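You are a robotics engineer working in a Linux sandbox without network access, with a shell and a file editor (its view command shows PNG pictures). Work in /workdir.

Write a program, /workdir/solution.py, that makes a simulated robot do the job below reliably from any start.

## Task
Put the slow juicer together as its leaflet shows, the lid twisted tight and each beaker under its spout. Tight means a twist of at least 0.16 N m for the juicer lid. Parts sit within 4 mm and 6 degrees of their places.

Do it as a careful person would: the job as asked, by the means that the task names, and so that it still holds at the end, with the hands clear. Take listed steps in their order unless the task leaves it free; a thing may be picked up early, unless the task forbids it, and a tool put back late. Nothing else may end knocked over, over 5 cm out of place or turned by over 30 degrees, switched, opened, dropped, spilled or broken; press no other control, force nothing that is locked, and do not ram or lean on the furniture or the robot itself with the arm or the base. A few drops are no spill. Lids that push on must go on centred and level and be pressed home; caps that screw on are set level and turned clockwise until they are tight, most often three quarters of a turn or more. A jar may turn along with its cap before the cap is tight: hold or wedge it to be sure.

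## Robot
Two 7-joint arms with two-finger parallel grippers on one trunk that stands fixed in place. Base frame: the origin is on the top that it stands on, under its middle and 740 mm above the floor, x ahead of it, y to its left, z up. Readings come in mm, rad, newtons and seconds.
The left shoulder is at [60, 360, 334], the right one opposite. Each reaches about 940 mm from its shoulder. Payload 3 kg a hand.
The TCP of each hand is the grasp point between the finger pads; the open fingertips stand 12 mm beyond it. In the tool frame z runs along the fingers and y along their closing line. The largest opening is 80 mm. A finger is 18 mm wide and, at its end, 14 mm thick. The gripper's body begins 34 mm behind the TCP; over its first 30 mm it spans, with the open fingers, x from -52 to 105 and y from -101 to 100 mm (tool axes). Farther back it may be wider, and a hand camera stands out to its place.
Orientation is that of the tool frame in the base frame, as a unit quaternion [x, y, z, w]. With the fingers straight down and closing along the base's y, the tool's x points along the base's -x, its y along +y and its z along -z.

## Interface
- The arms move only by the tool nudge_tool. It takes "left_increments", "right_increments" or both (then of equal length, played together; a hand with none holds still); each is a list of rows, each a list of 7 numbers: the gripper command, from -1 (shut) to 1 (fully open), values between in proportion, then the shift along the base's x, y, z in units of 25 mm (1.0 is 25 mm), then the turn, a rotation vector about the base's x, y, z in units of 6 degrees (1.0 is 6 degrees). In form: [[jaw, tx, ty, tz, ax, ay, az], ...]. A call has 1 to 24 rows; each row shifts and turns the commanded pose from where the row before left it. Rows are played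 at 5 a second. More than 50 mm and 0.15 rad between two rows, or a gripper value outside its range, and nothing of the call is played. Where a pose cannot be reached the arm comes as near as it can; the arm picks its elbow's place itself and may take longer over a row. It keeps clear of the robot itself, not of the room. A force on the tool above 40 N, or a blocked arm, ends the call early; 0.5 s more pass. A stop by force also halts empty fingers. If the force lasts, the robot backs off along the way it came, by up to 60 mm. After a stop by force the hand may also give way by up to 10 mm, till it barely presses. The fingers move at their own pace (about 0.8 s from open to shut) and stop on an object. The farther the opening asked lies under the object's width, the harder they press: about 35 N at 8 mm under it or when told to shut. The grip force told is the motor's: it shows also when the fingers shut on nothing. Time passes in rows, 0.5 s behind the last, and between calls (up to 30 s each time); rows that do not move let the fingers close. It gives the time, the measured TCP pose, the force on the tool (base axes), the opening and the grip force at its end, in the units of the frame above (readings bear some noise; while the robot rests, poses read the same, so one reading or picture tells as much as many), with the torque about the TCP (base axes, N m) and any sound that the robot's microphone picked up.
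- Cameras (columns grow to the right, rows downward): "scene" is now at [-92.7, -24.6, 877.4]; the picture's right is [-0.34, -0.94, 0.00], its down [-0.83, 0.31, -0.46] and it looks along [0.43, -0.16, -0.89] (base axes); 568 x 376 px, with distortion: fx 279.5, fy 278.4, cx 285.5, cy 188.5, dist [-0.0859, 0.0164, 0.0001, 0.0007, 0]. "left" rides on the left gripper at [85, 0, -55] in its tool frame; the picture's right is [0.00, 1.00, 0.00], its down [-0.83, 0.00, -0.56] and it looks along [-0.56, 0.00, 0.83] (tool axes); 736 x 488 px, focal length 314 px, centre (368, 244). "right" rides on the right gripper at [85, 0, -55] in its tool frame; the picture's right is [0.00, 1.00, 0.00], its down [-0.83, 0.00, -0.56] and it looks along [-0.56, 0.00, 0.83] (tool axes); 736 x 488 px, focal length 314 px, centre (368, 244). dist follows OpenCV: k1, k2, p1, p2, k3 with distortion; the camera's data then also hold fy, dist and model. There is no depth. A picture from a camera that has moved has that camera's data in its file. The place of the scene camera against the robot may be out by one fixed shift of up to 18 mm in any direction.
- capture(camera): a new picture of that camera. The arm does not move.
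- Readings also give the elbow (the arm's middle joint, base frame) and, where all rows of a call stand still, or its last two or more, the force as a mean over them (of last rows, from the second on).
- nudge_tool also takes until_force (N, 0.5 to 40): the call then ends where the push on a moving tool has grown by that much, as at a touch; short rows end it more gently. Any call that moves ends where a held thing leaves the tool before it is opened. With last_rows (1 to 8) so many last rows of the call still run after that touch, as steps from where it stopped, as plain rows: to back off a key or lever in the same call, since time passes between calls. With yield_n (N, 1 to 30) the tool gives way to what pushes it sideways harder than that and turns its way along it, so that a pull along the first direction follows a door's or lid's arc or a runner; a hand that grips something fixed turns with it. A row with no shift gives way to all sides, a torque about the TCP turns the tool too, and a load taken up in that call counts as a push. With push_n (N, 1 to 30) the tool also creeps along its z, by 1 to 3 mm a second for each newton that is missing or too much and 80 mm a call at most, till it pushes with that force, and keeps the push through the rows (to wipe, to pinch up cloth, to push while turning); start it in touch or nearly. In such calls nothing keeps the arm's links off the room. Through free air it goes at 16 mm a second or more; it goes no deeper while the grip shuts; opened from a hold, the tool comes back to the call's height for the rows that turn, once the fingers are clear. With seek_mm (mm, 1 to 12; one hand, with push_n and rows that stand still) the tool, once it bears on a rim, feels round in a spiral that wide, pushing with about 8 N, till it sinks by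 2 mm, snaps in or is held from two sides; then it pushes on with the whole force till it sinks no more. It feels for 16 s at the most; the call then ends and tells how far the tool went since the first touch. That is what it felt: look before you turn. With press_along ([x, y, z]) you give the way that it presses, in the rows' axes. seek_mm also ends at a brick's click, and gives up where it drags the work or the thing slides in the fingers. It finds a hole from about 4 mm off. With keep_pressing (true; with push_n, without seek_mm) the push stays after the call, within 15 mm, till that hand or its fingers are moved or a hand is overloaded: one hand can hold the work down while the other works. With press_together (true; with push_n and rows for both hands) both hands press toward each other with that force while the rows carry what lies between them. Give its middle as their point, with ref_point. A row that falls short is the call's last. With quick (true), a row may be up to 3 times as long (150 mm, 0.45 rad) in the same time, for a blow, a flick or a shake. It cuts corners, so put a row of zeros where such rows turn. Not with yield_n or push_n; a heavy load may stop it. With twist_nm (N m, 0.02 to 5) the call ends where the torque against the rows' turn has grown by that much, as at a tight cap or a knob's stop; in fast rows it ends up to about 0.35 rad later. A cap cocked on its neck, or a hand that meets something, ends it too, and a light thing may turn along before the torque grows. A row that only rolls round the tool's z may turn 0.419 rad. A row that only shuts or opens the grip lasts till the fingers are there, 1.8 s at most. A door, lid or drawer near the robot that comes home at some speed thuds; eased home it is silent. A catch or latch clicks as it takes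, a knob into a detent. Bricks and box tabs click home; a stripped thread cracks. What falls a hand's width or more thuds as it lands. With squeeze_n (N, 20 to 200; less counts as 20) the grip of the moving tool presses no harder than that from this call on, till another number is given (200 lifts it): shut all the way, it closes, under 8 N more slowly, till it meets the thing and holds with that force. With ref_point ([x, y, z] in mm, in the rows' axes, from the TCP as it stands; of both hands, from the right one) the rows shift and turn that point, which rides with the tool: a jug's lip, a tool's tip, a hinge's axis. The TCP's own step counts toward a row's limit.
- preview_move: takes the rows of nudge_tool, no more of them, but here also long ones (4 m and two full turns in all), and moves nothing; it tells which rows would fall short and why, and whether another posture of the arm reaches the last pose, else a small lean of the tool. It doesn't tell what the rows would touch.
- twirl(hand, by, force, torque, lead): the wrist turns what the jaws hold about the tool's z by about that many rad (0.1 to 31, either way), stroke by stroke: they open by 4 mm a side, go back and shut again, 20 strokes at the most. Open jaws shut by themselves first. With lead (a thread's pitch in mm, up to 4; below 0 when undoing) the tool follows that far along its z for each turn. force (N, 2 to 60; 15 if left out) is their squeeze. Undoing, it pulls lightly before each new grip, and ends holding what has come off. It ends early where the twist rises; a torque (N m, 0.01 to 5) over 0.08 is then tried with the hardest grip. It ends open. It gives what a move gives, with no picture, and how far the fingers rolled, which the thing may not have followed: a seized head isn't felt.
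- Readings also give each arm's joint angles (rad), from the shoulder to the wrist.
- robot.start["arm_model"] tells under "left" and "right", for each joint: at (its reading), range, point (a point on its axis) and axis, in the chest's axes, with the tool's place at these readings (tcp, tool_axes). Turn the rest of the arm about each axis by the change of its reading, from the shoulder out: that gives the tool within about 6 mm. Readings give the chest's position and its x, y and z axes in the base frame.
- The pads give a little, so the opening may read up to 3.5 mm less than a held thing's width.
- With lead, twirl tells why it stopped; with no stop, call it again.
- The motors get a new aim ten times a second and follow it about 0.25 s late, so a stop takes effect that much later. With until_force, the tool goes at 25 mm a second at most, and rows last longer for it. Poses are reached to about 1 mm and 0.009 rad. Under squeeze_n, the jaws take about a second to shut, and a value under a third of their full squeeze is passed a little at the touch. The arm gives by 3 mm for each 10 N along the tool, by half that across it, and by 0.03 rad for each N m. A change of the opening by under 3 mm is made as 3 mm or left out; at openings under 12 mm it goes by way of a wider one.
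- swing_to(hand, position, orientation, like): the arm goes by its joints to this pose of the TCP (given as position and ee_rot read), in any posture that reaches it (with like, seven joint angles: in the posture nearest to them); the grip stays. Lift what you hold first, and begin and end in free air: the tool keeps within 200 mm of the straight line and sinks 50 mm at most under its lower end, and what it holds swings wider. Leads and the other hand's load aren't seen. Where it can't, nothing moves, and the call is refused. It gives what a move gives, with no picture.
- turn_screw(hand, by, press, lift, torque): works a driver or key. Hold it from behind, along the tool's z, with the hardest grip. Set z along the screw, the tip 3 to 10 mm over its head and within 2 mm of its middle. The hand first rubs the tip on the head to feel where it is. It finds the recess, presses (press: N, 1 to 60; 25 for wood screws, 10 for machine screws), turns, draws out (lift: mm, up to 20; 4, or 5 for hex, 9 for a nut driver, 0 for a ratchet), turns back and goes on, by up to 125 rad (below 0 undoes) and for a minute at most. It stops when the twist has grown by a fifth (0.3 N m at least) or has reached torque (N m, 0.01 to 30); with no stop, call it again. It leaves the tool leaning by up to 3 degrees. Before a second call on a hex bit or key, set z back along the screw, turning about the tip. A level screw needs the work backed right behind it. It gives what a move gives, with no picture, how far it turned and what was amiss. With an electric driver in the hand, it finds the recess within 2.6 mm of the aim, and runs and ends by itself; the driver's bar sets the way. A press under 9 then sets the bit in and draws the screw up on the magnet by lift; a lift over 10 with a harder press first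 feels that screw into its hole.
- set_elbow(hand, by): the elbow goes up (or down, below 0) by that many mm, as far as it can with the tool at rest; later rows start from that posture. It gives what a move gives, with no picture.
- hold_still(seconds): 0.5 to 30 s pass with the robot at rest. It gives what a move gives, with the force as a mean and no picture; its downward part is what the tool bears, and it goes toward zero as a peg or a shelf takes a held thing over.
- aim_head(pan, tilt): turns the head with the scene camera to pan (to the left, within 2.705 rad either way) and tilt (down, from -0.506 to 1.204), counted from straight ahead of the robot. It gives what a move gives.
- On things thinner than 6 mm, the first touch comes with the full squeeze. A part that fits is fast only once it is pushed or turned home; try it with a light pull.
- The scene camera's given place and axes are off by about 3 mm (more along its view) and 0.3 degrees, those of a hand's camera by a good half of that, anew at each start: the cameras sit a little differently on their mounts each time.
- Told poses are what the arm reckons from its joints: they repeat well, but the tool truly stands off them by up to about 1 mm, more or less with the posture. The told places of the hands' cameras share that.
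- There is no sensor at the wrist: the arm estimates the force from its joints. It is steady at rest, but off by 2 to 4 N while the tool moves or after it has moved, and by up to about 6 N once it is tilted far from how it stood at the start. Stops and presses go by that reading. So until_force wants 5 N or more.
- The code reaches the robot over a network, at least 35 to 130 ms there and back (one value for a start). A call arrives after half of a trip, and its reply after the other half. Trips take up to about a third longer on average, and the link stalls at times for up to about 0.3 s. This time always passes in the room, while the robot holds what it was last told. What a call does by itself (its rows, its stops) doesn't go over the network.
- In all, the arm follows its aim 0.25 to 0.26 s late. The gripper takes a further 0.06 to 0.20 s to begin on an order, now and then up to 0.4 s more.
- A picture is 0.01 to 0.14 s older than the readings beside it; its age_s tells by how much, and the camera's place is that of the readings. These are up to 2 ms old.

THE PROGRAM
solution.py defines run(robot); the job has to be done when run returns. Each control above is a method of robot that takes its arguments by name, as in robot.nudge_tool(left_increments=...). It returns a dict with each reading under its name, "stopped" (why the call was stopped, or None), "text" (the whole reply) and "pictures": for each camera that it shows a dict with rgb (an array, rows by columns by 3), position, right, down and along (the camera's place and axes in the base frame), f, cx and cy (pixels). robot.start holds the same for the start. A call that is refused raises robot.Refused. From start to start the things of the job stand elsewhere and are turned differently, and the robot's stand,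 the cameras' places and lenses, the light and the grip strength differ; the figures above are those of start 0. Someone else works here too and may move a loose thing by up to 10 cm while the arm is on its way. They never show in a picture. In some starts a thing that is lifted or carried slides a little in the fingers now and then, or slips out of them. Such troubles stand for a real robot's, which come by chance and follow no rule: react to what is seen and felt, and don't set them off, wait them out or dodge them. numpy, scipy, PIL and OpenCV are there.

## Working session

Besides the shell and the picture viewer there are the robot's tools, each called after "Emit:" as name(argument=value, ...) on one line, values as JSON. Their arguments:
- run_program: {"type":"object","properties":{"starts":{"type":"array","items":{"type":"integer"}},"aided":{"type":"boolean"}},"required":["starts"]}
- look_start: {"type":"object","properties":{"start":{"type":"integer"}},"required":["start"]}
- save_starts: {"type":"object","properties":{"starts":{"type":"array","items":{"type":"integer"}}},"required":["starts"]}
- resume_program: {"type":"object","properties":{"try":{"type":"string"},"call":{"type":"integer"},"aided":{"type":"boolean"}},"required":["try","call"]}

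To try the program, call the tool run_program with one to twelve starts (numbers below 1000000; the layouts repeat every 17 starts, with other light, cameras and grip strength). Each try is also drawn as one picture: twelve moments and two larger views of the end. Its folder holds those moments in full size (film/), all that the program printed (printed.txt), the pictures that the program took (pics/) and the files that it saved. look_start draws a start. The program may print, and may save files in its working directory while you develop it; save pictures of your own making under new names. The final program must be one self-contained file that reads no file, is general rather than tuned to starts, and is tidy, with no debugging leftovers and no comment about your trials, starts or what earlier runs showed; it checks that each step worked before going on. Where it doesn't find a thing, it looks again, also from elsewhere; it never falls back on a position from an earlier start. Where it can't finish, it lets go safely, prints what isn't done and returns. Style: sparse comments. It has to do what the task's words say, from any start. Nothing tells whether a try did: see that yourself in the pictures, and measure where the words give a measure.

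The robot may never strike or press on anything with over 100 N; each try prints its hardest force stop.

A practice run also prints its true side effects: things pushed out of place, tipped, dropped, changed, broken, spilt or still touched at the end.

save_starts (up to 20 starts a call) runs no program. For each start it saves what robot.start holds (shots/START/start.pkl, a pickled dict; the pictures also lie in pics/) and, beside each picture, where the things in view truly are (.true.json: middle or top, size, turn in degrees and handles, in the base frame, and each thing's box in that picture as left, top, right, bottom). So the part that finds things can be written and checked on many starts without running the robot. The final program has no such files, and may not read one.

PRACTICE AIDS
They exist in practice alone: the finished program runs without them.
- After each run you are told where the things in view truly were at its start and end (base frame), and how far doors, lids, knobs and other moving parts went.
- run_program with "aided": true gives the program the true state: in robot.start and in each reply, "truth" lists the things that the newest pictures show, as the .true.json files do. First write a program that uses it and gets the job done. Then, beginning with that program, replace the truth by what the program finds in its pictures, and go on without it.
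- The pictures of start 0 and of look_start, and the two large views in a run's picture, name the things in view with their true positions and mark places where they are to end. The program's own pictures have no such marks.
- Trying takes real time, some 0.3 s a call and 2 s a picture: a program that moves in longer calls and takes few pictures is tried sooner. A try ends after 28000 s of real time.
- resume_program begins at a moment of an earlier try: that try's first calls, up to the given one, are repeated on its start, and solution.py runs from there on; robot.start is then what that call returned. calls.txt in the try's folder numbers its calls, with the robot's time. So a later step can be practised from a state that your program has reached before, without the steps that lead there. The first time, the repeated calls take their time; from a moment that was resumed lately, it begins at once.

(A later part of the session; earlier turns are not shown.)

```bash
cd /workdir && cat src/f_see.py src/g_find.py
```

```text
# ---------------------------------------------------------------- seeing

CHANNELS = np.array([[0.6, 0.6, 0.6], [2.0, -2.4, 0.0], [0.0, 1.6, -2.2]], np.float32)
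# Bounds of log(red / green), log(green / blue) and log brightness, taken against the table's wood.
COLOURS = {
    "wood": ((-0.1, -0.075, -1.0), (0.12, 0.2, 9)),
    "red": ((0.45, -9, -9), (9, 0.2, 9)),
    "orange": ((0.25, 0.2, -9), (9, 9, 9)),
    "brown": ((0.04, -0.02, -1.6), (0.3, 0.6, -0.1)),
    "glass": ((-0.25, -0.25, -0.7), (0.0, 0.0, 9)),
    "grey": ((-9, -9, -9), (0.08, -0.06, 9)),
    "black": ((-9, -9, -9), (0.5, 9, -0.6))}


def sample(image, pixels):
    flat = pixels.reshape(-1, 2).astype(np.float32)
    padded = np.zeros((len(flat) // 1024 + 1, 1024, 2), np.float32)
    padded.reshape(-1, 2)[:len(flat)] = flat
    values = cv2.remap(image, padded, None, cv2.INTER_LINEAR).reshape(len(padded) * 1024, -1)
    return values[:len(flat)].reshape(*pixels.shape[:-1], values.shape[1])


def blur(image, sigma):
    return cv2.GaussianBlur(image, (0, 0), sigma)


def edge_fields(rgb, noise=None):
    """The structure tensor, the edges as doubled-angle vectors of length up to 1, and the noise level."""
    mixed = cv2.transform(rgb, CHANNELS)
    mixed[..., 1:] = blur(mixed[..., 1:], 0.8)
    dx, dy = cv2.Sobel(mixed, -1, 1, 0), cv2.Sobel(mixed, -1, 0, 1)
    xx, yy, xy = (np.einsum("ijk,ijk->ij", a, b) for a, b in ((dx, dx), (dy, dy), (dx, dy)))
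    noise = noise or 2 * np.median(xx + yy) + 1
    level = np.maximum(1.3 * (blur(xx + yy, 2.0) + noise), xx + yy)
    return np.dstack([xx, yy, xy]), np.dstack([xx - yy, 2 * xy]) / level[..., None], noise


@dataclass
class Lens:
    """What has been learnt of a hand's camera: how it sits off its told place, and how the wood looks to it."""
    error: np.ndarray = field(default_factory=lambda: np.zeros(6))
    doubt: np.ndarray = field(default_factory=lambda: np.array([1.5, 1.5, 2.5, 0.003, 0.003, 0.003]))
    wood: np.ndarray = field(default_factory=lambda: np.zeros(3))


class View:
    """A picture from a hand's camera, with its edges and what the robot itself hides in it."""

    def __init__(self, picture, lens, opening, spheres):
        self.lens = lens
        self.told = Pose(np.array(picture["position"], float),
                         np.array([picture["right"], picture["down"], picture["along"]], float).T)
        self.focal, self.centre = picture["f"], np.array([picture["cx"], picture["cy"]], float)
        self.rgb = blur(picture["rgb"].astype(np.float32), 0.8)
        self.bright = np.percentile(self.rgb[::4, ::4].max(2), 75)
        self.tensor, self.edges, self.noise = edge_fields(self.rgb)
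        self.depth = np.full(self.rgb.shape[:2], 3000, np.float32)
        self.cover(opening, spheres)

    @property
    def camera(self):
        return Pose(self.told.point(self.lens.error[:3]), self.told.axes @ turn_of(self.lens.error[3:]))

    def pixels(self, ahead):
        return ahead[..., :2] / np.maximum(ahead[..., 2:], 1) * self.focal + self.centre

    def project(self, points):
        return self.pixels(self.camera.local(points))

    def cover(self, opening, spheres):
        centres = self.camera.local(spheres[:, :3])
        around = np.array([(np.cos(a), np.sin(a), 0) for a in np.arange(12) * np.pi / 6])
        for i in np.argsort(-centres[:, 2]):
            if centres[i, 2] > spheres[i, 3]:
                facing = Rotation.align_vectors([centres[i]], [UP])[0].as_matrix()
                self.fill(centres[i] + spheres[i, 3] * around @ facing.T, centres[i, 2])
        for side in (1, -1):
            for piece in FINGER:
                corners = [(x, side * (opening / 2 + y), z) for y, z in piece for x in (-11, 11)]
                self.fill(CAMERA.local(np.array(corners)), 0)

    def fill(self, ahead, depth):
        corners = np.clip(self.pixels(ahead), -3000, 3000).astype(np.int32)
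        cv2.fillConvexPoly(self.depth, cv2.convexHull(corners), float(depth))

    def sees(self, points):
        ahead = self.camera.local(points)
        pixels = self.pixels(ahead)
        inside = ((pixels > 3) & (pixels < np.array(self.depth.shape[::-1]) - 4)).all(-1)
        return inside & (ahead[..., 2] > 20) & (ahead[..., 2] < sample(self.depth, pixels)[..., 0])

    def tone(self, points):
        red, green, blue = np.moveaxis(np.log(sample(self.rgb, self.project(points)) + 8), -1, 0)
        return np.stack([red - green, green - blue, np.maximum(red, blue) - np.log(self.bright + 8)], -1)

    def shows(self, colour, points):
        low, high = COLOURS[colour] + self.lens.wood
        tone = self.tone(points)
        return ((tone > low) & (tone < high)).all(-1)


def hidden(part, points, eye):
    """Which points the part's opaque bodies hide from the eye, all in the part's frame."""
    covered = np.zeros(len(points), bool)
    for body in part.bodies:
        if body.opaque:
            section = np.array(body.section, float)
            (r0, z0), (r1, z1) = section[:-1].T, section[1:].T
            rise = np.where(z1 == z0, 1e-3, z1 - z0)
            p = (points - body.origin) @ body.axes
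            ray = (eye - points) @ body.axes
            ray /= norm(ray)[:, None]
            radius, growth = r0 + (r1 - r0) / rise * (p[:, 2:] - z0), (r1 - r0) / rise * ray[:, 2:]
            a = (ray[:, :2] ** 2).sum(1)[:, None] - growth ** 2
            b = (p[:, :2] * ray[:, :2]).sum(1)[:, None] - radius * growth
            c = (p[:, :2] ** 2).sum(1)[:, None] - radius ** 2
            with np.errstate(invalid="ignore", divide="ignore"):
                reach = (-b + np.array([1, -1])[:, None, None] * np.sqrt(b * b - a * c)) / a
                share = (p[:, 2:] + reach * ray[:, 2:] - z0) / rise
                covered |= ((reach > 0.8) & (share >= 0) & (share <= 1)).any((0, 2))
    return covered


def stroke(start, end, spacing):
    """Points along a straight edge, each with its direction."""
    start, way = np.asarray(start, float), np.subtract(end, start)
    count = max(1, int(norm(way) / spacing))
    points = start + (np.arange(count)[:, None] + 0.5) / count * way
    return np.hstack([points, np.tile(way / norm(way), (count, 1))])


def circle(radius, height, spacing):
    angle = np.linspace(0, 2 * np.pi, max(12, int(2 * np.pi * radius / spacing)), endpoint=False)
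    cos, sin, zero = np.cos(angle), np.sin(angle), np.zeros_like(angle)
    return np.column_stack([radius * cos, radius * sin, zero + height, -sin, cos, zero])


def outline(part, eye, spacing, turned=True):
    """The edges that a part shows to the eye, in its frame; without turned, only those that no turn changes."""
    edges = [stroke(*line, spacing) for line in part.lines if turned]
    for body in part.bodies:
        if not turned and not body.centred:
            continue
        x, y, z = (eye - body.origin) @ body.axes
        found = [circle(r, h, spacing) for r, h in set(body.section) if r > 0]
        for (r0, z0), (r1, z1) in zip(body.section, body.section[1:]):
            grazing = (r0 + (r1 - r0) / (z1 - z0) * (z - z0)) / (np.hypot(x, y) + 1e-6) if abs(z1 - z0) > 4 else 1
            for angle in np.arctan2(y, x) + np.array([1, -1]) * np.arccos(grazing) if abs(grazing) < 1 else ():
                cos, sin = np.cos(angle), np.sin(angle)
                found.append(stroke((r0 * cos, r0 * sin, z0), (r1 * cos, r1 * sin, z1), spacing))
        found = np.vstack(found)
        edges.append(np.hstack([body.origin + found[:, :3] @ body.axes.T, found[:, 3:] @ body.axes.T]))
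    edges = np.vstack(edges)
    return edges[~hidden(part, edges[:, :3], eye)]


def visible(view, points, others):
    shown = view.sees(points)
    for other in others:
        shown &= ~hidden(other, other.pose.local(points), other.pose.local(view.camera.position))
    return shown


def shown_edges(view, part, pose, others=(), spacing=3.0, turned=True):
    """A part's visible edge points in the room, their normals in the picture and the share of the outline they are."""
    edges = outline(part, pose.local(view.camera.position), spacing, turned)
    points, ways = pose.point(edges[:, :3]), edges[:, 3:] @ pose.axes.T
    shown = visible(view, points, others)
    along = view.project(points[shown] + 0.1 * ways[shown]) - view.project(points[shown])
    return points[shown], along[:, ::-1] * (1, -1) / (norm(along)[:, None] + 1e-9), shown.mean()


def doubled(normals):
    return np.stack([normals[..., 0] ** 2 - normals[..., 1] ** 2, 2 * normals[..., 0] * normals[..., 1]], -1)


def agreement(views, part, pose, shifts=np.zeros((1, 3)), others=(), turned=True):
    """How well the pictures' edges follow the part's outline at each shift, and how many views' worth show it."""
    total, weight = np.zeros(len(shifts)), 0.0
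    for view in views:
        if view.sees(pose.point(circle(part.radius, part.height / 2, 20)[:, :3])).any():
            points, normals, share = shown_edges(view, part, pose, others, part.radius / 8, turned)
            if share > 0.15:
                field_ = sample(view.edges, view.project(points + shifts[:, None]))
                total += share * (field_ * doubled(normals)).sum(-1).mean(-1)
                weight += share
    return total / (weight + 0.1), weight


def colouring(views, colour, points):
    """The share of the points (along the last axis) that show the colour."""
    seen = [view.sees(points) for view in views]
    hits = sum((view.shows(colour, points) & mask).sum(-1) for view, mask in zip(views, seen))
    return hits / (sum(mask.sum(-1) for mask in seen) + 1)


def flat_grid(low, high, step, height=0.0):
    x, y = np.meshgrid(*(np.arange(a, b + step / 2, step) for a, b in zip(low, high)))
    return np.dstack([x, y, np.full(x.shape, float(height))])


def likely_spots(views, part, room, low, high, count, step=2.5):
    """Places on the table where a ring of the part's size and colour shows."""
    colour, radius, height = part.patch
    grid = flat_grid(np.subtract(low, 70), np.add(high, 70), step, height)
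    around = flat_grid((-70, -70), (70, 70), step)[..., :2]

    def ring(*radii):
        weights = np.max([np.clip(1 - np.abs(norm(around) - r) / step, 0, 1) for r in radii], 0)
        return weights / weights.sum()

    def gather(image, kernel):
        return cv2.filter2D(image.astype(np.float32), -1, kernel)

    rim = ring(*(r for body in part.bodies if body.centred for r, h in body.section if r and abs(h - height) < 4))
    across = rim[..., None] * doubled(around / (norm(around)[..., None] + 1e-9))
    seen, edges, tint = 0, 0, 0
    for view in views:
        mask = view.sees(grid)
        seen += mask
        edges += edge_fields(sample(view.rgb, view.project(grid)), view.noise)[1] * mask[..., None]
        tint += view.shows(colour, grid) & mask
    score = (sum(gather(edges[..., i], across[..., i]) for i in (0, 1)) / (gather(seen, rim) + 0.3)
             * (0.2 + gather(tint, ring(radius)) / (gather(seen, ring(radius)) + 0.3)))
    inside = ((grid[..., :2] > low) & (grid[..., :2] < high)).all(-1) & room.has_place(grid)
    peaks = (score == ndimage.maximum_filter(score, 9)) & inside
    return grid[peaks][np.argsort(-score[peaks])[:count]] * (1, 1, 0)


def best_shift(views, part, pose, reach, others=(), turned=True):
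    """Slides a pose level to where the outline fits best."""
    nearest = min(norm(view.told.position - pose.position) for view in views)
    shifts = flat_grid((-reach, -reach), (reach, reach), max(nearest / 300, reach / 20)).reshape(-1, 3)
    score, _ = agreement(views, part, pose, shifts, others, turned)
    return Pose(pose.position + shifts[score.argmax()], pose.axes), score.max()


def best_near(views, part, pose, shifts, turns, pivot, others=(), bias=1.0):
    """The best fitting of the poses shifted and turned about a pivot; a small change is the likelier."""
    found = []
    for turn in turns:
        turned = Pose(pivot + turn_of(turn) @ (pose.position - pivot), turn_of(turn) @ pose.axes)
        score = agreement(views, part, turned, shifts, others)[0] - bias * (0.006 * norm(shifts) + 0.4 * norm(turn))
        found.append((score.max(), Pose(turned.position + shifts[score.argmax()], turned.axes)))
    return max(found, key=lambda pair: pair[0])[1]


def best_turn(views, part, pose, others=(), within=np.pi):
    """Turns a pose about its axis to where the marks and straight edges fit best."""
    if not part.period:
        return pose
    angles = wrap(np.arange(0, part.period, 3 * DEG), part.period)
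    angles = angles[np.abs(angles) <= within]
    turns = pose.axes @ rot(2, angles)
    score = 0.08 * np.cos(pose.yaw + angles - part.pose.yaw) if part.pose else np.zeros(len(turns))
    for colour, start, end in part.marks:
        points = pose.position + stroke(start, end, 2.0)[:, :3] @ turns.transpose(0, 2, 1)
        score += colouring(views, colour, points) / len(part.marks)
    score += [2 * agreement(views, part, Pose(pose.position, axes), others=others)[0][0] for axes in turns]
    return Pose(pose.position, turns[score.argmax()])


def edge_offsets(view, points, normals, reach):
    """For each point, the distance in pixels along its normal to the best edge, and a weight."""
    steps = np.arange(-reach - 0.5, reach + 0.51, 0.5)
    pixels = view.project(points)[:, None] + steps[:, None] * normals[:, None]
    nx, ny = normals.T
    alike = np.einsum("nsk,nk->ns", sample(view.edges, pixels), doubled(normals))
    slope = np.sqrt(np.einsum("nsk,kn->ns", sample(view.tensor, pixels), [nx * nx, ny * ny, 2 * nx * ny]).clip(0))
    peak = (slope[:, 1:-1] >= slope[:, 2:]) & (slope[:, 1:-1] > slope[:, :-2])
    merit = peak * alike[:, 1:-1] * np.exp(-0.5 * (steps[1:-1] / reach) ** 2)
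    row, best = np.arange(len(points)), merit.argmax(1) + 1
    before, top, after = (slope[row, best + i] for i in (-1, 0, 1))
    found = merit.max(1) > 0.3
    offset = found * (steps[best] + 0.25 * (before - after) / np.minimum(before - 2 * top + after, -1e-6))
    return offset, found * alike[row, best] / (1 + (3 * offset / reach) ** 2)


LEVEL = (30, 30, 0.01, 1e-4, 1e-4, 0.3)


def fit(views, parts, poses, doubt=LEVEL, others=(), lenses=(), reaches=(5, 4, 3, 2, 2, 1.5, 1.5)):
    """Refines poses, and the given lenses, against the edges. doubt: how far a pose may be off (shift, turn)."""
    spread = np.concatenate([np.multiply(doubt, (1, 1, 1, 1, 1, 1 if part.period else 1e-4)) for part in parts]
                            + [lens.doubt for lens in lenses])
    change, moved, errors = np.zeros(len(spread)), list(poses), [lens.error for lens in lenses]
    for reach in reaches:
        square, pull = np.diag(spread ** -2.0), -change / spread ** 2
        for view in views:
            camera = view.camera
            lens_columns = [6 * (len(parts) + k) + i for k, lens in enumerate(lenses) if lens is view.lens for i in range(6)]
            for k, (part, pose) in enumerate(zip(parts, moved)):
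                points, normals, share = shown_edges(view, part, pose, [p for p in others if p is not part])
                if share < 0.1:
                    continue
                offset, weight = edge_offsets(view, points, normals, reach)
                ahead = camera.local(points)
                inward = -(normals * ahead[:, :2]).sum(1) / ahead[:, 2]
                slope = view.focal / ahead[:, 2:] * np.column_stack([normals, inward])
                in_room = slope @ camera.axes.T
                columns = list(range(6 * k, 6 * k + 6)) + lens_columns
                rows = np.hstack([in_room, np.cross(points - pose.position, in_room), -slope, np.cross(slope, ahead)])
                rows = rows[:, :len(columns)]
                square[np.ix_(columns, columns)] += rows.T @ (rows * weight[:, None]) / 8
                pull[columns] += rows.T @ (weight * offset) / 8
        change += np.linalg.solve(square, pull)
        blocks = change.reshape(-1, 6)
        moved = [Pose(pose.position + c[:3], turn_of(c[3:]) @ pose.axes) for pose, c in zip(poses, blocks)]
        for lens, error, c in zip(lenses, errors, blocks[len(parts):]):
            lens.error = error + c
    return moved


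# ---------------------------------------------------------------- finding

LEAFLET = Part("leaflet", (), ((0, 0, 210, 265),), None, period=2 * np.pi,
               lines=(((-95, -210, 2), (-95, 210, 2)), ((95, -210, 264), (95, 210, 264)),
                      ((-95, -210, 2), (95, -210, 264)), ((-95, 210, 2), (95, 210, 264))))
TABLE_WIDTH = 1220.0


def learn_wood(views):
    grid = flat_grid((100, -500), (500, 400), 8)
    views[0].lens.wood = np.median(np.vstack([view.tone(grid)[view.sees(grid)] for view in views]), 0) * (1, 1, 0)


def measure_room(views, room):
    """Finds the walls, where the wood ends, and the leaflet."""
    grid = flat_grid((100, -1000), (900, 800), 4)
    x, y = grid[0, :, 0], grid[:, 0, 1]
    wood = np.any([view.shows("wood", grid) & view.sees(grid) for view in views], 0)
    across = ndimage.uniform_filter1d(wood[:, x < 500].mean(1), int(TABLE_WIDTH / 4), mode="constant")
    room.side = y[across.argmax()] - TABLE_WIDTH / 2
    room.edge = room.side + TABLE_WIDTH
    on_table = (y > room.side) & (y < room.edge)
    room.front = x[np.cumsum(wood[on_table].mean(0) - 0.3).argmax()]
    bare = ndimage.uniform_filter1d(wood[:, (x > room.front - 170) & (x < room.front - 60)].mean(1) + ~on_table, 105)
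    spot = np.array([room.front - 115, y[bare.argmin()], 0])
    pose, _ = max((best_shift(views, LEAFLET, Pose(spot, rot(2, yaw * DEG)), 24) for yaw in range(-3, 4)),
                  key=lambda found: found[1])
    right, left = pose.point(LEAFLET.lines[0])
    room.leaflets = [(right[1] - 6, left[1] + 6, min(right[0], left[0])), (room.edge, 3000.0, room.front - 215)]


def merit(views, part, pose, others=()):
    """Near 1 where a part stands plainly at that pose, under 0.25 where it doesn't."""
    colour, radius, height = part.patch
    tint = colouring(views, colour, pose.point(circle(radius, height, 3)[:, :3]))
    return agreement(views, part, pose, others=others, turned=False)[0][0] * (0.4 + tint)


def presence(view, part, pose, others):
    """How well the edges of one view follow the part's outline, 0 if little of it shows."""
    score, share = agreement([view], part, pose, others=others)
    return score[0] * (share + 0.1) / max(share, 0.15)


def belied(views, part, pose, others):
    """Whether a view that should show the part plainly does not."""
    return any(agreement([view], part, pose, others=others)[1] > 0.5 and presence(view, part, pose, others) < 0.2
               for view in views)


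def overlaps(part, pose, other, other_pose):
    return norm((pose.position - other_pose.position)[:2]) < 0.8 * (part.posts[0][2] + other.posts[0][2])


def on_its_side(views, part, room, low, high, others):
    """The best fitting pose of a lying part where its colour shows and nothing else stands, or None."""
    def tint(points):
        seen = [visible(view, points, others) for view in views]
        return sum(view.shows(part.patch[0], points) & mask for view, mask in zip(views, seen)) / (sum(seen) + 0.3)

    def plausible(pose):
        axis = (pose @ part.lying).point(np.outer(np.linspace(0.1, 0.9, 12), part.height * UP))
        ring = (pose @ part.lying).point(circle(*part.patch[1:], 5)[:, :3])
        posts = [post for other in others for post in other.standing_posts()]
        return (max(tint(axis).mean(), tint(ring).mean()) > 0.4
                and agreement(views, part, pose, others=others)[1] > 0.45 * len(views)
                and post_gap(axis * (1, 1, 0), np.zeros(1), posts) > 2 and room.has_place(axis).all())

    grid = flat_grid(low, high, 5, part.height / 2)
    coloured = tint(grid.reshape(-1, 3)).reshape(grid.shape[:2])
    score = blur(coloured, 3) - blur(coloured, 9)
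    peaks = (score == ndimage.maximum_filter(score, 9)) & (score > 0.1) & room.has_place(grid)
    poses = []
    for spot in grid[peaks][np.argsort(-score[peaks])[:5]] * (1, 1, 0):
        pose, _ = max((best_shift(views, part, upright(spot, yaw * DEG), part.radius / 2, others) for yaw in range(0, 360, 8)),
                      key=lambda found: found[1])
        poses += [fit(views, [part], [pose @ upright((0, 0, 0), yaw)], others=others)[0] for yaw in (0, np.pi)]
    return max(filter(plausible, poses), key=lambda pose: agreement(views, part, pose, others=others)[0][0], default=None)


def identify(views, parts, room, low, high, standing, others=()):
    """Poses on the table for those of the parts that show between low and high, beside what is known to stand."""
    offers = []
    for part in parts:
        for spot in likely_spots(views, part, room, low, high, 7):
            pose, _ = best_shift(views, part, Pose(spot), 7.5, others, turned=False)
            offers.append((merit(views, part, pose, others), part, pose))
    found, taken = {}, [(part, part.pose) for part in standing]
    for score, part, pose in sorted(offers, key=lambda offer: -offer[0] * offer[1].posts[0][2] ** 0.3):
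        if score > 0.3 and part not in found and not any(overlaps(part, pose, *other) for other in taken):
            found[part] = best_turn(views, part, pose, others)
            taken.append((part, pose))
    return found
```

```bash
cd /workdir && cat src/h_scene.py
```

```text
# ---------------------------------------------------------------- keeping track of the things

# Places of the right hand's camera, with the hand's turn and lean in degrees; mirrored for the left.
SURVEY = (((390, -330, 500), 0, 32), ((470, -330, 450), 80, 22), ((440, -330, 430), 165, 15), ((290, -30, 470), 50, 28))
SURE = 0.38
LOOSE = (3, 3, 3, 0.04, 0.04, 0.2)
NEARLY_LEVEL = (3, 3, 1.5, 0.003, 0.003, 0.2)
STEADY = (0.5, 0.5, 0.01, 1e-4, 1e-4, 0.01)


def viewpoint(point, yaw, tilt, distance):
    """The tool pose whose camera has the point a little above the picture's middle, clear of the fingers."""
    axes = tool_frame(yaw, tilt)
    return Pose(point - axes @ CAMERA.point(distance * np.array([0, -0.24, 0.97])), axes)


def halfway(a, b):
    return upright((a.position + b.position) / 2, a.yaw + wrap(b.yaw - a.yaw) / 2)


def levelled(part, pose):
    middle = part.height / 2 * UP
    return upright(pose.point(middle) - middle, pose.yaw * bool(part.period))


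class Scene:
    """Where the parts are, as the hands' cameras show."""

    def __init__(self, rig, parts):
        self.rig, self.parts, self.base = rig, parts, parts["base"]
        self.lenses = {hand: Lens() for hand in HANDS}
        self.fitted = {self.base: upright((0, 0, 0))}
        self.carried = {}
        self.shapes = {part: [replace(part), *(toppled(part, *how) for how in part.fallen)] for part in parts.values()}

    def look(self, hand):
        rig, other = self.rig, other_hand(hand)
        reply = rig.robot.capture(camera=hand)
        note_picture(reply, rig, hand)
        own = arm_spheres(hand, rig.joints(hand))[:np.sum(LINKS[:, 0] < 5)]
        spheres = np.vstack([MAST, own, arm_spheres(other, rig.joints(other))])
        return View(reply["pictures"][hand], self.lenses[hand], rig.read(hand, "opening"), spheres)

    def looks_round(self, point, distance, hands=HANDS):
        """Views of a point from one side after another."""
        for hand in sorted(hands, key=lambda hand: abs(norm((point - SHOULDER * MIRROR[hand])[:2]) - 450)):
            for yaw in np.array([0, 100, 200, 280, 50, 150]) * DEG * MIRROR[hand][1]:
                for tilt in (10 * DEG, -10 * DEG, 30 * DEG):
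                    tool = viewpoint(point, yaw, tilt, distance)
                    if len(postures(hand, tool)):
                        self.rig.park(other_hand(hand))
                        if self.rig.reach(hand, tool):
                            yield self.look(hand)
                            break

    def loose(self):
        return [part for part in self.parts.values() if part not in self.fitted and part.pose]

    def juicer(self):
        return joined(self.base, self.fitted)

    def model(self, part):
        return self.juicer() if part is self.base else part

    def in_hand(self):
        return [replace(opaque(part), pose=self.rig.pose(hand) @ grasp.tool.inverse)
                for part, (hand, grasp) in self.carried.items()]

    def around(self, part):
        """What else stands on the table or is held."""
        standing = self.loose() + ([self.juicer()] if self.base.pose else [])
        return [other for other in standing + self.in_hand() if other.name != part.name]

    def put(self, part, pose):
        self.parts[part.name].pose = pose
        for member, place in self.fitted.items() if part.name == "base" else ():
            member.pose = pose @ place

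    def bounds(self, point=None, reach=0):
        room = self.rig.room
        low, high = np.array([-45, room.side]), np.array([room.front, room.edge])
        return (low, high) if point is None else (np.maximum(low, point[:2] - reach), np.minimum(high, point[:2] + reach))

    def survey(self):
        """Finds the room's bounds and the parts, and learns how the cameras sit."""
        rig, views = self.rig, []
        for hand in sorted(HANDS, key=lambda hand: -rig.pose(hand).position[2]):
            rig.park(hand)
        for hand in HANDS:
            own = [self.look(hand)]
            for spot, yaw, tilt in SURVEY:
                axes = tool_frame(yaw * DEG * MIRROR[hand][1], tilt * DEG)
                if rig.reach(hand, Pose(spot * MIRROR[hand] - axes @ CAMERA.position, axes)):
                    own.append(self.look(hand))
            rig.park(hand)
            learn_wood(own)
            views += own
        measure_room(views, rig.room)
        found = identify(views, self.parts.values(), rig.room, *self.bounds(), [])
        for part, pose in found.items():
            part.pose = pose
        for part, pose in zip(found, fit(views, list(found), list(found.values()), others=found, lenses=list(self.lenses.values()))):
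            part.pose = pose
            note("survey", part, pose)
        for part in self.parts.values():
            if not part.pose:
                self.find(part)
        for hand in HANDS:
            self.calibrate(hand)

    def calibrate(self, hand):
        """Refines a camera's place, and the base's, with close views from several sides."""
        base, lens, views = self.base, self.lenses[hand], []
        height = max(part.seat[2] + part.height for part in self.fitted) - 54
        for view in islice(self.looks_round(base.pose.point(height * UP), 270, [hand]), 4):
            before = base.pose
            if self.spot(base, view):
                views = views * int(apart(before, base.pose) < 6) + [view]
        if len(views) > 2:
            lens.doubt = lens.doubt * 0.6
            model, others = self.juicer(), self.around(base)
            self.put(base, fit(views, [model], [best_turn(views, model, base.pose, others)], others=others, lenses=[lens])[0])
            note("calibrated", base, base.pose, len(views), lens.error * (1, 1, 1, 57.3, 57.3, 57.3))

    def base_stays(self, view):
        """Whether a view agrees with the base's known pose, which it then refines."""
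        model, others, known = self.juicer(), self.around(self.base), self.base.pose
        if agreement([view], model, known, others=others)[1] < 0.2:
            debug("base hardly shows")
            return True
        pose, = fit([view], [model], [known], STEADY, others, reaches=(3, 2, 2, 1.5))
        stays = apart(pose, known) < 3 and presence(view, model, pose, others) > 0.27
        if stays and apart(pose, known) < 2:
            self.put(self.base, halfway(known, pose))
        note("stays", self.base, self.base.pose, presence(view, model, pose, others), apart(pose, known), stays)
        return stays

    def follow_base(self, hand):
        """Measures the base anew. Returns whether it is where it was."""
        before = self.base.pose
        if not self.spot(self.base, self.look(hand)):
            self.find(self.base, before.position, [hand])
        self.calibrate(hand)
        return apart(before, self.base.pose) < 3 and abs(wrap(before.yaw - self.base.pose.yaw)) < 2 * DEG

    def search(self, views, part, low, high):
        """The pose of a part on the table between low and high, away from all else that is known, or None."""
        model, others = self.model(part), self.around(part)
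        members = self.fitted if part is self.base else [part]
        known = [other for other in self.parts.values() if other.pose and other not in members] + self.in_hand()
        standing = [other for other in others if other.pose.position[2] < 20]
        hiding = [bulk(other) for other in known]
        if part.on_side:
            pose = on_its_side(views, part, self.rig.room, low, high, hiding)
        else:
            pose = identify(views, [model], self.rig.room, low, high, standing, hiding).get(model)
        return pose if pose and not belied(views, model, pose, others) else None

    def spot(self, part, view, reach=135):
        """Updates a standing part's pose from a view. Returns whether it shows there or within reach."""
        if part.pose.position[2] > 3:
            pose = self.see_on_juicer(part, part.pose, view)
            part.pose = levelled(part, pose) if pose else part.pose
            return pose is not None
        model, others = self.model(part), self.around(part)
        pose, _ = best_shift([view], model, part.pose, 7, others)
        score = presence(view, model, pose, others)
        if score < SURE:
            moved = self.search([view], part, *self.bounds(part.pose.position, reach))
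            if moved and presence(view, model, moved, others) > score + 0.1:
                pose, score = moved, presence(view, model, moved, others)
                debug("MOVED", part.name, part.pose.position, pose.position, score)
        if score > 0.27:
            pose = pose if part is self.base else best_turn([view], model, pose, others, 22 * DEG)
            self.put(part, fit([view], [model], [pose], others=others)[0])
        note("spot", part, part.pose, score)
        return score > 0.27

    def stands(self, part, view, blind=True):
        """Whether a view shows a part at its known pose; blind, if it shows too little of that place to tell."""
        others = self.around(part)
        if part in self.fitted:
            others = [other for other in self.fitted if other is not part]
        if agreement([view], part, part.pose, others=others)[1] < 0.25:
            return blind
        pose, _ = best_shift([view], part, part.pose, 2.5, others)
        note("stands", part, pose, presence(view, part, pose, others))
        return presence(view, part, pose, others) > 0.25

    def review(self, view, but):
        """Follows other things in plain view that have been moved."""
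        for part in self.loose() + [self.base]:
            model, others = self.model(part), self.around(part)
            if part not in but and agreement([view], model, part.pose, others=others)[1] > 0.7:
                if presence(view, model, best_shift([view], model, part.pose, 7, others)[0], others) < 0.2:
                    self.spot(part, view)

    def pick_out(self, views, part, point):
        """Gives a part the shape and pose on the table that fit the views best. Returns whether any does."""
        offers, others = [], self.around(part)
        for shape in reversed(self.shapes[part]):
            part.assume(shape)
            pose = None if part.lying and not part.grips else self.search(views, part, *self.bounds(point, 300))
            if pose:
                pose, = fit(views, [self.model(part)], [pose], others=others)
                offers.append((agreement(views, self.model(part), pose, others=others)[0][0], shape, pose))
                debug("offer", part.name, shape.lying and shape.lying.lean / DEG, pose.position, pose.yaw / DEG, offers[-1][0])
        score, shape, pose = max(offers, key=lambda offer: offer[0], default=(0, None, None))
        if score > 0.25:
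            part.assume(shape)
            self.put(part, pose)
        return score > 0.25

    def find(self, part, near=None, hands=HANDS):
        """Looks for a part, standing or lying, round a point and then over the whole table."""
        low, high = self.bounds()
        points = [] if near is None else [at_height(near, 30)]
        points += [np.array([x, y, 30]) for x in (110, 560, 330) for y in np.linspace(low[1] + 150, high[1] - 130, 4)]
        for point in points:
            views = []
            for view in islice(self.looks_round(point, 400, hands), 3):
                views.append(view)
                if len(views) > 1 and self.pick_out(views, part, point):
                    note("found", part, part.pose, bool(part.lying))
                    return
        raise Failure(f"the {part.name} is nowhere to be seen")

    def see_hold(self, part, view):
        """Measures how a carried part sits in the fingers. Returns whether it shows there."""
        hand, grasp = self.carried[part]
        tool = self.rig.pose(hand)
        expected = tool @ grasp.tool.inverse
        model = part
        if grasp.grip.kind == "soft":
            model = squashed(part, grasp.tool.axes[:, 1], self.rig.read(hand, "opening") / grasp.grip.width)
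        across, closing = tool.axes[:, 0] * (1, 1, 0), tool.axes[:, 1]
        best, score = None, 0.14
        for reach, swing in ((6, 15), (14, 45)):
            shifts = np.array([a * across + c * closing - down * UP
                               for a in range(-reach, reach + 1) for c in (-1, 0, 1) for down in range(-2, 16)])
            turns = [angle * DEG * closing for angle in range(-swing, swing + 1, 3)]
            pose = best_near([view], model, expected, shifts, turns, tool.position, bias=6 / reach)
            pose, = fit([view], [model], [pose], LOOSE, reaches=(8, 6, 4, 3, 2, 2))
            if np.arccos(min(pose.axes[:, 2] @ expected.axes[:, 2], 1)) < 1.3 * DEG:
                middle = part.height / 2 * UP
                level = Pose(pose.point(middle) - expected.axes @ middle, expected.axes)
                pose, = fit([view], [model], [level], NEARLY_LEVEL)
            match = agreement([view], model, pose)[0][0]
            note("hold", part, pose, match, pose.position - expected.position)
            if match > score + 0.08:
                best, score = pose, match
            if score > 0.3:
                break
        if best:
            self.carried[part] = hand, Grasp(grasp.grip, best.inverse @ tool)
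            self.rig.load[hand] = placed_spheres(tool.inverse @ best, part_spheres(part))
        return best is not None

    def see_on_juicer(self, part, expected, view, least=0.33):
        """The pose of a part that lies about where expected, maybe cocked, or None."""
        others, middle = self.around(part), expected.point(part.height / 2 * UP)
        shifts = np.array([(x, y, z) for x in range(-6, 7) for y in range(-6, 7) for z in range(-4, 18, 2)], float)
        cocked = [lean * DEG * rot(2, angle * DEG)[0] for lean in (7, 14) for angle in range(0, 360, 45)]
        for turns in ([np.zeros(3)], cocked):
            pose = best_near([view], part, expected, shifts, turns, middle, others)
            pose, = fit([view], [part], [best_turn([view], part, pose, others, 22 * DEG)], LOOSE, others)
            if pose.lean < 1.5 * DEG and abs(pose.position[2] - expected.position[2]) < 2:
                pose, = fit([view], [part], [upright(at_height(pose.position, expected.position[2]), pose.yaw)], others=others)
            score = agreement([view], part, pose, others=others)[0][0]
            note("seated", part, pose, score)
            if score > least:
                return pose
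        return None
```

```bash
cd /workdir && cat src/i_job.py
```

```text
# ---------------------------------------------------------------- the job

TOUCH = 6.0
SQUEEZE = 25.0
# How far above its seat a part may stay while held: the squashed seal, the lid till turned, the hopper on the fingertips.
PROUD = {"seal": 9.0, "lid": 5.5, "hopper": 9.0}
AUGER_WINDOW = 9.5 * DEG
THREAD_DEPTH, THREAD_TURN = 3.3, np.pi
TIGHT = 0.25


class Job:
    def __init__(self, robot):
        self.parts = juicer_parts()
        self.base = self.parts["base"]
        self.rig = Rig(robot, list(self.parts.values()))
        self.scene = Scene(self.rig, self.parts)
        self.as_picked = None
        self.lid = "off"

    def seat_of(self, part):
        """Where a part belongs, about centred on its host."""
        host = self.parts[part.host]
        off = (self.scene.fitted[host].position - host.seat) * (0.7, 0.7, 0)
        return self.base.pose @ upright(part.seat + off)

    def held_pose(self, part):
        hand, grasp = self.scene.carried[part]
        return self.rig.pose(hand) @ grasp.tool.inverse

    def close(self, hand, grip):
        """Takes hold. Returns whether the fingers meet the part."""
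        if grip.kind == "soft":
            self.rig.set_jaws(hand, grip.width - 8)
            debug("closed", grip.kind, grip.width, self.rig.read(hand, "opening"), self.rig.read(hand, "grasp_force"))
            return self.rig.read(hand, "grasp_force") > 0.5
        opening = self.rig.set_jaws(hand, grip.width + 9 if grip.kind == "inside" else 0, SQUEEZE if grip.kind == "across" else 200)
        debug("closed", grip.kind, grip.width, opening)
        return grip.fits(opening)

    def check_place(self, part, planned, hand):
        """Looks whether a part still stands where its grip was planned, and returns the view."""
        scene = self.scene
        view = scene.look(hand)
        if agreement([view], part, part.pose, others=scene.around(part))[1] > 0.25 and not scene.spot(part, view):
            raise Lost("it is not where it was seen")
        if apart(part.pose, planned) > 10 or abs(wrap(part.pose.yaw - planned.yaw)) > 12 * DEG:
            raise Trouble("it has been moved")
        return view

    def rise(self, way):
        if self.rig.glide(way.hand, way.bend, step=10):
            self.rig.glide(way.hand, way.bend, step=10)
        self.rig.glide(way.hand, Pose(way.tool.position + way.offset, way.tool.axes), step=25)

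    def grip(self, part, plan):
        rig, scene, way, grasp = self.rig, self.scene, plan.take, plan.grasp
        hand, planned = way.hand, part.pose
        rig.park(other_hand(hand))
        rig.set_jaws(hand, grasp.grip.opening())
        if not rig.enter(way):
            raise Trouble("the arm found no way to it")
        neighbours = [(other.name, other.pose) for other in scene.around(part)]
        scene.review(self.check_place(part, planned, hand), [part])
        if any(apart(self.parts[name].pose, pose) > 10 for name, pose in neighbours):
            raise Trouble("something near it has been moved")
        try:
            for last in (False, True):
                for _ in range(2):
                    way.tool = part.pose @ grasp.tool
                    goal = way.tool if last else way.bend
                    if not rig.glide(hand, goal, step=8, until_force=TOUCH) or apart(rig.pose(hand), goal) < 2:
                        break
                    debug("stopped on the way down", rig.pose(hand).position - way.tool.position)
                    self.check_place(part, planned, hand)
                if apart(rig.pose(hand), goal) > 3:
                    rig.failed.append((hand, way.tool))
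                    raise Lost("the hand was stopped on its way down")
                if not last:
                    self.check_place(part, planned, hand)
            if not scene.stands(part, scene.look(hand)):
                self.check_place(part, planned, hand)
            if not self.close(hand, grasp.grip):
                rig.set_jaws(hand, grasp.grip.opening())
                rig.failed.append((hand, way.tool))
                raise Lost("the fingers did not get hold of it")
        except Trouble:
            if rig.pose(hand).position[2] < way.bend.position[2] + 5:
                self.rise(way)
            raise
        self.as_picked = grasp
        scene.carried[part] = hand, Grasp(grasp.grip, part.pose.inverse @ rig.pose(hand))
        rig.load[hand] = placed_spheres(rig.pose(hand).inverse @ part.pose, part_spheres(part))
        part.pose = None

    def check_hold(self, part):
        """Looks at a carried part, and returns the view."""
        hand, grasp = self.scene.carried[part]
        view = self.scene.look(hand)
        felt = grasp.grip.fits(self.rig.read(hand, "opening"))
        held = self.scene.see_hold(part, view) if grasp.grip.kind == "soft" else felt
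        if not held:
            debug("SLIP", part.name, self.rig.read(hand, "opening"), self.rig.read(hand, "grasp_force"), self.held_pose(part).position, truly(part))
            self.put_out_of_hand(part, upright(at_height(self.held_pose(part).position, 0)))
            raise Lost("it slipped out of the fingers")
        if grasp.grip.kind != "soft":
            self.scene.see_hold(part, view)
        return view

    def put_out_of_hand(self, part, pose):
        hand, _ = self.scene.carried.pop(part)
        self.rig.load[hand] = NOTHING
        part.pose = pose

    def regard_as(self, part, shape):
        """Takes a carried part for another of its shapes, so that it is put down that way."""
        hand, grasp = self.scene.carried[part]
        self.scene.carried[part] = hand, turned_into(shape, part, grasp)
        self.as_picked = turned_into(shape, part, self.as_picked)
        part.assume(shape)

    def bring(self, part, pose, **options):
        hand, grasp = self.scene.carried[part]
        return self.rig.glide(hand, pose @ grasp.tool, **options)

    def centre(self, part, pose):
        """Takes out what is left of the tool's level error."""
        hand, _ = self.scene.carried[part]
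        for _ in range(2):
            error = (pose.position - self.held_pose(part).position) * (1, 1, 0)
            if 0.25 < norm(error) < 4:
                self.rig.glide(hand, Pose(self.rig.aim[hand].position + error, self.rig.aim[hand].axes), until_force=TOUCH)

    def lower(self, part, pose):
        """Lowers a part till it bears. Returns how far it then stands above the pose."""
        hand, _ = self.scene.carried[part]
        stopped = self.rig.lift(hand, pose.position[2] - 3 - self.held_pose(part).position[2], step=4, until_force=TOUCH)
        debug("lowered", part.name, self.held_pose(part).position - pose.position, self.rig.read(hand, "force"), bool(stopped))
        return self.held_pose(part).position[2] - pose.position[2]

    def let_go(self, part, rise):
        hand, grasp = self.scene.carried[part]
        pose = self.held_pose(part)
        self.rig.lift(hand, 0.7)
        released = grasp.grip.opening(releasing=True)
        # A ring held from inside jumps if the fingers leave it at once.
        for opening in np.linspace(self.rig.jaw[hand], released, 7)[1:] if grasp.grip.kind == "inside" and released else [released]:
            self.rig.set_jaws(hand, opening)
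        self.put_out_of_hand(part, upright(pose.position, pose.yaw * bool(part.period)))
        self.rig.lift(hand, rise, step=15)

    def put_back(self, part, way):
        self.rig.glide(way.hand, way.bend, step=25)
        self.rig.glide(way.hand, way.tool, step=4, until_force=TOUCH)
        self.let_go(part, 0)
        self.rise(way)

    def set_aside(self, part, spots=()):
        """Puts a carried part down on one of the spots, or else on any open one."""
        rig, scene = self.rig, self.scene
        for spot in [*spots, *map(Pose, open_spots(rig, part)[:8])]:
            hand, grasp = scene.carried[part]
            ways = ways_to_table(rig, hand, grasp, spot) or ways_to_table(rig, hand, self.as_picked, spot)
            way = next((way for _, way in ways[:2] if rig.enter(way)), None)
            if not way:
                continue
            scene.review(self.check_hold(part), [])
            if post_gap(spot.position[None], np.array([part.radius]), rig.posts(rig.parts)) < 8:
                continue
            if not rig.glide(hand, way.tool.raised(25), step=8, until_force=TOUCH):
                rig.glide(hand, way.tool.raised(-3), step=4, until_force=TOUCH)
            height = rig.pose(hand).position[2] - way.tool.position[2]
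            debug("put down", part.name, height)
            if height < 22:
                self.let_go(part, CARRY_HEIGHT - height)
                part.pose = upright(at_height(part.pose.position, 0), part.pose.yaw)
                if part.lying:
                    scene.find(part, part.pose.position)
                return
            rig.lift(hand, CARRY_HEIGHT - height, step=20)
        raise Trouble("there is no place to put it down")

    def hover(self, part):
        """Brings a carried part centred over its seat. Returns its pose in the seat, and the height of the way's top."""
        rig, scene = self.rig, self.scene
        hand, _ = scene.carried[part]
        confirmed = False
        for _ in range(4):
            seat = self.seat_of(part)
            ways = ways_to_seat(rig, part, hand, scene.carried[part][1], seat, list(scene.fitted))[:3]
            pose, way = next((pair for pair in ways if rig.enter(pair[1])), (None, None))
            if not way:
                raise Trouble("the arm found no way to its seat")
            turn, top = seat.inverse @ pose, way.offset[2]
            tops = [post[3] for post in rig.posts(scene.fitted) if norm(post[:2] - seat.position[:2]) < post[2] + part.posts[0][2]]
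            for height in (top, min(max(tops) - seat.position[2] + 14, top)):
                if height < top - 1:
                    self.bring(part, pose.raised(height), step=8, until_force=TOUCH)
                if not (scene.base_stays(self.check_hold(part)) or confirmed):
                    break
                pose = self.seat_of(part) @ turn
            else:
                self.bring(part, pose.raised(height), step=4, until_force=TOUCH)
                self.centre(part, pose)
                return pose, top
            rig.lift(hand, seat.position[2] + top - self.held_pose(part).position[2], step=20)
            confirmed = scene.follow_base(hand)
        raise Trouble("the base does not stay where it is seen")

    def insert(self, part, pose):
        """Lowers a part into its seat, feeling round the aim if it bears too early. Returns whether it is down."""
        hand, grasp = self.scene.carried[part]
        changes = [upright((0, 0, 0), angle * DEG) for angle in (2.5, -2.5) if part.name == "bowl"]
        if grasp.grip.kind != "soft":
            changes += [upright(1.5 * rot(2, angle * DEG)[0]) for angle in (0, 180, 90, 270)]
        for change in changes:
            if self.lower(part, pose) < PROUD.get(part.name, 2.5):
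                return True
            self.rig.lift(hand, 4)
            aim = (pose @ change).raised(self.held_pose(part).position[2] - pose.position[2])
            self.bring(part, aim, until_force=TOUCH)
            self.centre(part, aim)
        return self.lower(part, pose) < PROUD.get(part.name, 2.5)

    def mesh_auger(self, part, pose):
        """Tries turns till the auger drops over the shaft, then centres it in its play. Returns whether it is down."""
        hand, _ = self.scene.carried[part]

        def drops(angle):
            turned = pose @ upright((0, 0, 0), -angle)
            self.rig.lift(hand, pose.position[2] + 18 - self.held_pose(part).position[2], step=8)
            self.bring(part, turned.raised(18))
            self.centre(part, turned)
            return self.lower(part, turned) < 4

        self.bring(part, pose.raised(18), step=8, until_force=TOUCH)
        angles = np.array([10, 25, 40, 55, 70]) * DEG
        results = [drops(angles[0])]
        for angle in angles[1:]:
            results.append(drops(angle))
            if results[-1] != results[0]:
                break
        else:
            return results[0]
        low, high = angle - 15 * DEG, angle
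        for _ in range(2):
            middle = (low + high) / 2
            low, high = (middle, high) if drops(middle) == results[0] else (low, middle)
        return drops((low + high) / 2 + (-AUGER_WINDOW if results[0] else AUGER_WINDOW))

    def roll(self, hand, angle, **options):
        tool = self.rig.aim[hand]
        self.rig.glide(hand, Pose(tool.position, rot(2, angle) @ tool.axes), **options)

    def tighten(self, part):
        """Turns the lid clockwise under a light push till its twist has risen; one that stays high is turned back."""
        rig = self.rig
        hand, grasp = self.scene.carried[part]
        down = max(self.seat_of(part).position[2], self.held_pose(part).position[2] - THREAD_DEPTH)
        turned, rolled, firm = 0.0, 0.0, False
        free, twists = [rig.read(hand, "torque")[2]], []
        self.lid = "on the thread"
        while not firm and turned < 3 * THREAD_TURN:
            step = (20 if turned < 0.75 * THREAD_TURN else 8) * DEG
            posts = rig.posts(other for other in rig.parts if other not in self.scene.fitted)
            if roll_room(rig, hand, rig.joints(hand)[None], posts)[0] < step:
                rig.lift(hand, 1)
                rig.set_jaws(hand, grasp.grip.opening(releasing=True))
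                self.roll(hand, min(rolled, 2.0), turn_step=0.3)
                rig.lift(hand, -1)
                rolled = max(rolled - 2.0, 0)
                if not self.close(hand, grasp.grip):
                    return
            self.roll(hand, -step, turn_step=0.07, push_n=5, press_along=[0, 0, -1])
            turned, rolled = turned + step, rolled + step
            twists.append(rig.read(hand, "torque")[2])
            height = self.held_pose(part).position[2] - down
            if height > 1:
                free.append(twists[-1])
            firm = turned > 1.08 * THREAD_TURN and np.mean(twists[-3:]) - np.median(free) > TIGHT
            debug("twist", turned / DEG, twists[-1], height, rig.read(hand, "force"), rig.pose(hand).position)
        if firm and height < 1.5:
            self.lid = "tight"
        else:
            self.roll(hand, rolled, turn_step=0.1, push_n=2, press_along=[0, 0, -1])
            self.lid = "off"

    def seat(self, part):
        """Brings a carried part into its seat. Returns how far the hand has to rise from there."""
        hand, _ = self.scene.carried[part]
        for _ in range(3):
            pose, top = self.hover(part)
            if self.mesh_auger(part, pose) if part.name == "auger" else self.insert(part, pose):
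                return top
            self.rig.lift(hand, pose.position[2] + top - self.held_pose(part).position[2], step=10)
        raise Trouble("it does not go into its seat")

    def judge(self, part, view, tolerance, least=0.33):
        """Measures a part on the juicer and counts it as fitted if it sits right. Returns whether it shows there."""
        seat = self.seat_of(part)
        seen = self.scene.see_on_juicer(part, seat, view, least)
        if seen:
            part.pose, place = levelled(part, seen), self.base.pose.inverse @ seen
            turn = wrap(place.yaw, part.period) if part.period else 0
            debug("PLACE", part.name, place.position - part.seat, place.lean / DEG, turn / DEG, self.lid, truly(part))
            sits = apart(seen, seat) < tolerance and max(place.lean, abs(turn)) < 1.4 * tolerance * DEG
            if sits and (part.name != "lid" or self.lid == "tight"):
                self.scene.fitted[part] = place
        return seen is not None

    def finish(self, part, rise, tolerance):
        """Tightens the lid, lets go of a seated part and checks it."""
        hand, _ = self.scene.carried[part]
        if part.name == "lid":
            self.tighten(part)
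        tool = self.rig.pose(hand)
        self.let_go(part, min(rise, 70))
        view = self.scene.look(hand)
        self.rig.lift(hand, max(rise - 70, 0))
        if not self.scene.base_stays(view):
            self.scene.follow_base(hand)
        if not self.judge(part, view, tolerance):
            raise Lost("it is not seen in its seat")
        if part not in self.scene.fitted:
            self.rig.failed.append((hand, tool))
            raise Trouble("it does not sit right")

    def recover(self, part, tolerance):
        """Looks for a part in its seat, if it was last known near there, and else on the table."""
        seat = self.seat_of(part)
        if not part.lying and norm((part.pose.position - seat.position)[:2]) < 80:
            for view in islice(self.scene.looks_round(seat.point(part.height * UP), 230), 2):
                if self.judge(part, view, tolerance, least=0.44):
                    return
        self.scene.find(part, part.pose.position)

    def move(self, part, tolerance):
        """Takes a part to its seat, or to a spot from which it can be brought there."""
        rig, scene = self.rig, self.scene
        if part.lying:
            plan = plan_raising(rig, part, scene.shapes[part])
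        else:
            plan = plan_move(rig, part, self.seat_of(part), list(scene.fitted))
        if not plan:
            raise Lost("no grip on it is clear")
        debug("PLAN", part.name, plan.take.hand, part.grips.index(plan.grasp.grip), np.arcsin(plan.grasp.tool.axes[2, 0]) / DEG, plan.take.cost, plan.take.offset, plan.spot and plan.spot.position, rig.state["time"])
        self.grip(part, plan)
        if part.name == "lid" and self.lid != "off":
            return self.finish(part, plan.take.offset[2], tolerance)
        self.rise(plan.take)
        self.check_hold(part)
        if plan.grasp.grip.kind == "knob" and apart(scene.carried[part][1].tool, plan.grasp.tool) > 4.5:
            self.put_back(part, plan.take)
            raise Lost("it slid in the fingers")
        if plan.shape:
            self.regard_as(part, plan.shape)
        if plan.spot:
            return self.set_aside(part, [plan.spot])
        self.finish(part, self.seat(part), tolerance)

    def install(self, part):
        lost = False
        for attempt in range(14):
            tolerance = 2.8 if attempt < 5 else 4.0
            try:
                if part in self.scene.carried:
                    self.check_hold(part)
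                    self.set_aside(part)
                elif lost:
                    self.recover(part, tolerance)
                else:
                    self.move(part, tolerance)
                lost = False
            except (Trouble, self.rig.robot.Refused) as trouble:
                print(f"{part.name}: {trouble}")
                debug("TROUBLE", part.name, trouble)
                lost = isinstance(trouble, Lost)
                for hand in HANDS:
                    self.rig.rise_clear(hand)
            if part in self.scene.fitted:
                return
        raise Failure(f"the {part.name} could not be put in its place")

    def inspect(self):
        """The parts on the outside that no longer show in their seats."""
        scene = self.scene
        doubtful = [self.parts[name] for name in ("pulp", "strainer", "lid", "hopper", "pusher")]
        for view in islice(scene.looks_round(self.base.pose.point(170 * UP), 330), 4):
            doubtful = [part for part in doubtful if not scene.stands(part, view, blind=False)]
            debug("inspect", [part.name for part in doubtful])
            if not doubtful:
                break
        return doubtful

    def withdraw(self):
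        """Puts down whatever is still held, and takes both arms to their rest."""
        for part in list(self.scene.carried):
            with suppress(Trouble):
                self.set_aside(part)
            if part in self.scene.carried:
                self.lower(part, Pose(np.zeros(3)))
                self.let_go(part, CARRY_HEIGHT)
        for hand in HANDS:
            with suppress(Trouble):
                self.rig.rise_clear(hand)
                self.rig.park(hand)

    def run(self):
        doubtful = []
        try:
            self.scene.survey()
            for part in list(self.parts.values())[1:]:
                self.install(part)
            doubtful = self.inspect()
        except (Trouble, Failure) as trouble:
            print(f"stopped: {trouble}")
        self.withdraw()
        missing = [part.name for part in self.parts.values() if part not in self.scene.fitted or part in doubtful]
        print("not in place: " + ", ".join(missing) if missing else "the juicer is assembled")


def run(robot):
    Job(robot).run()
```

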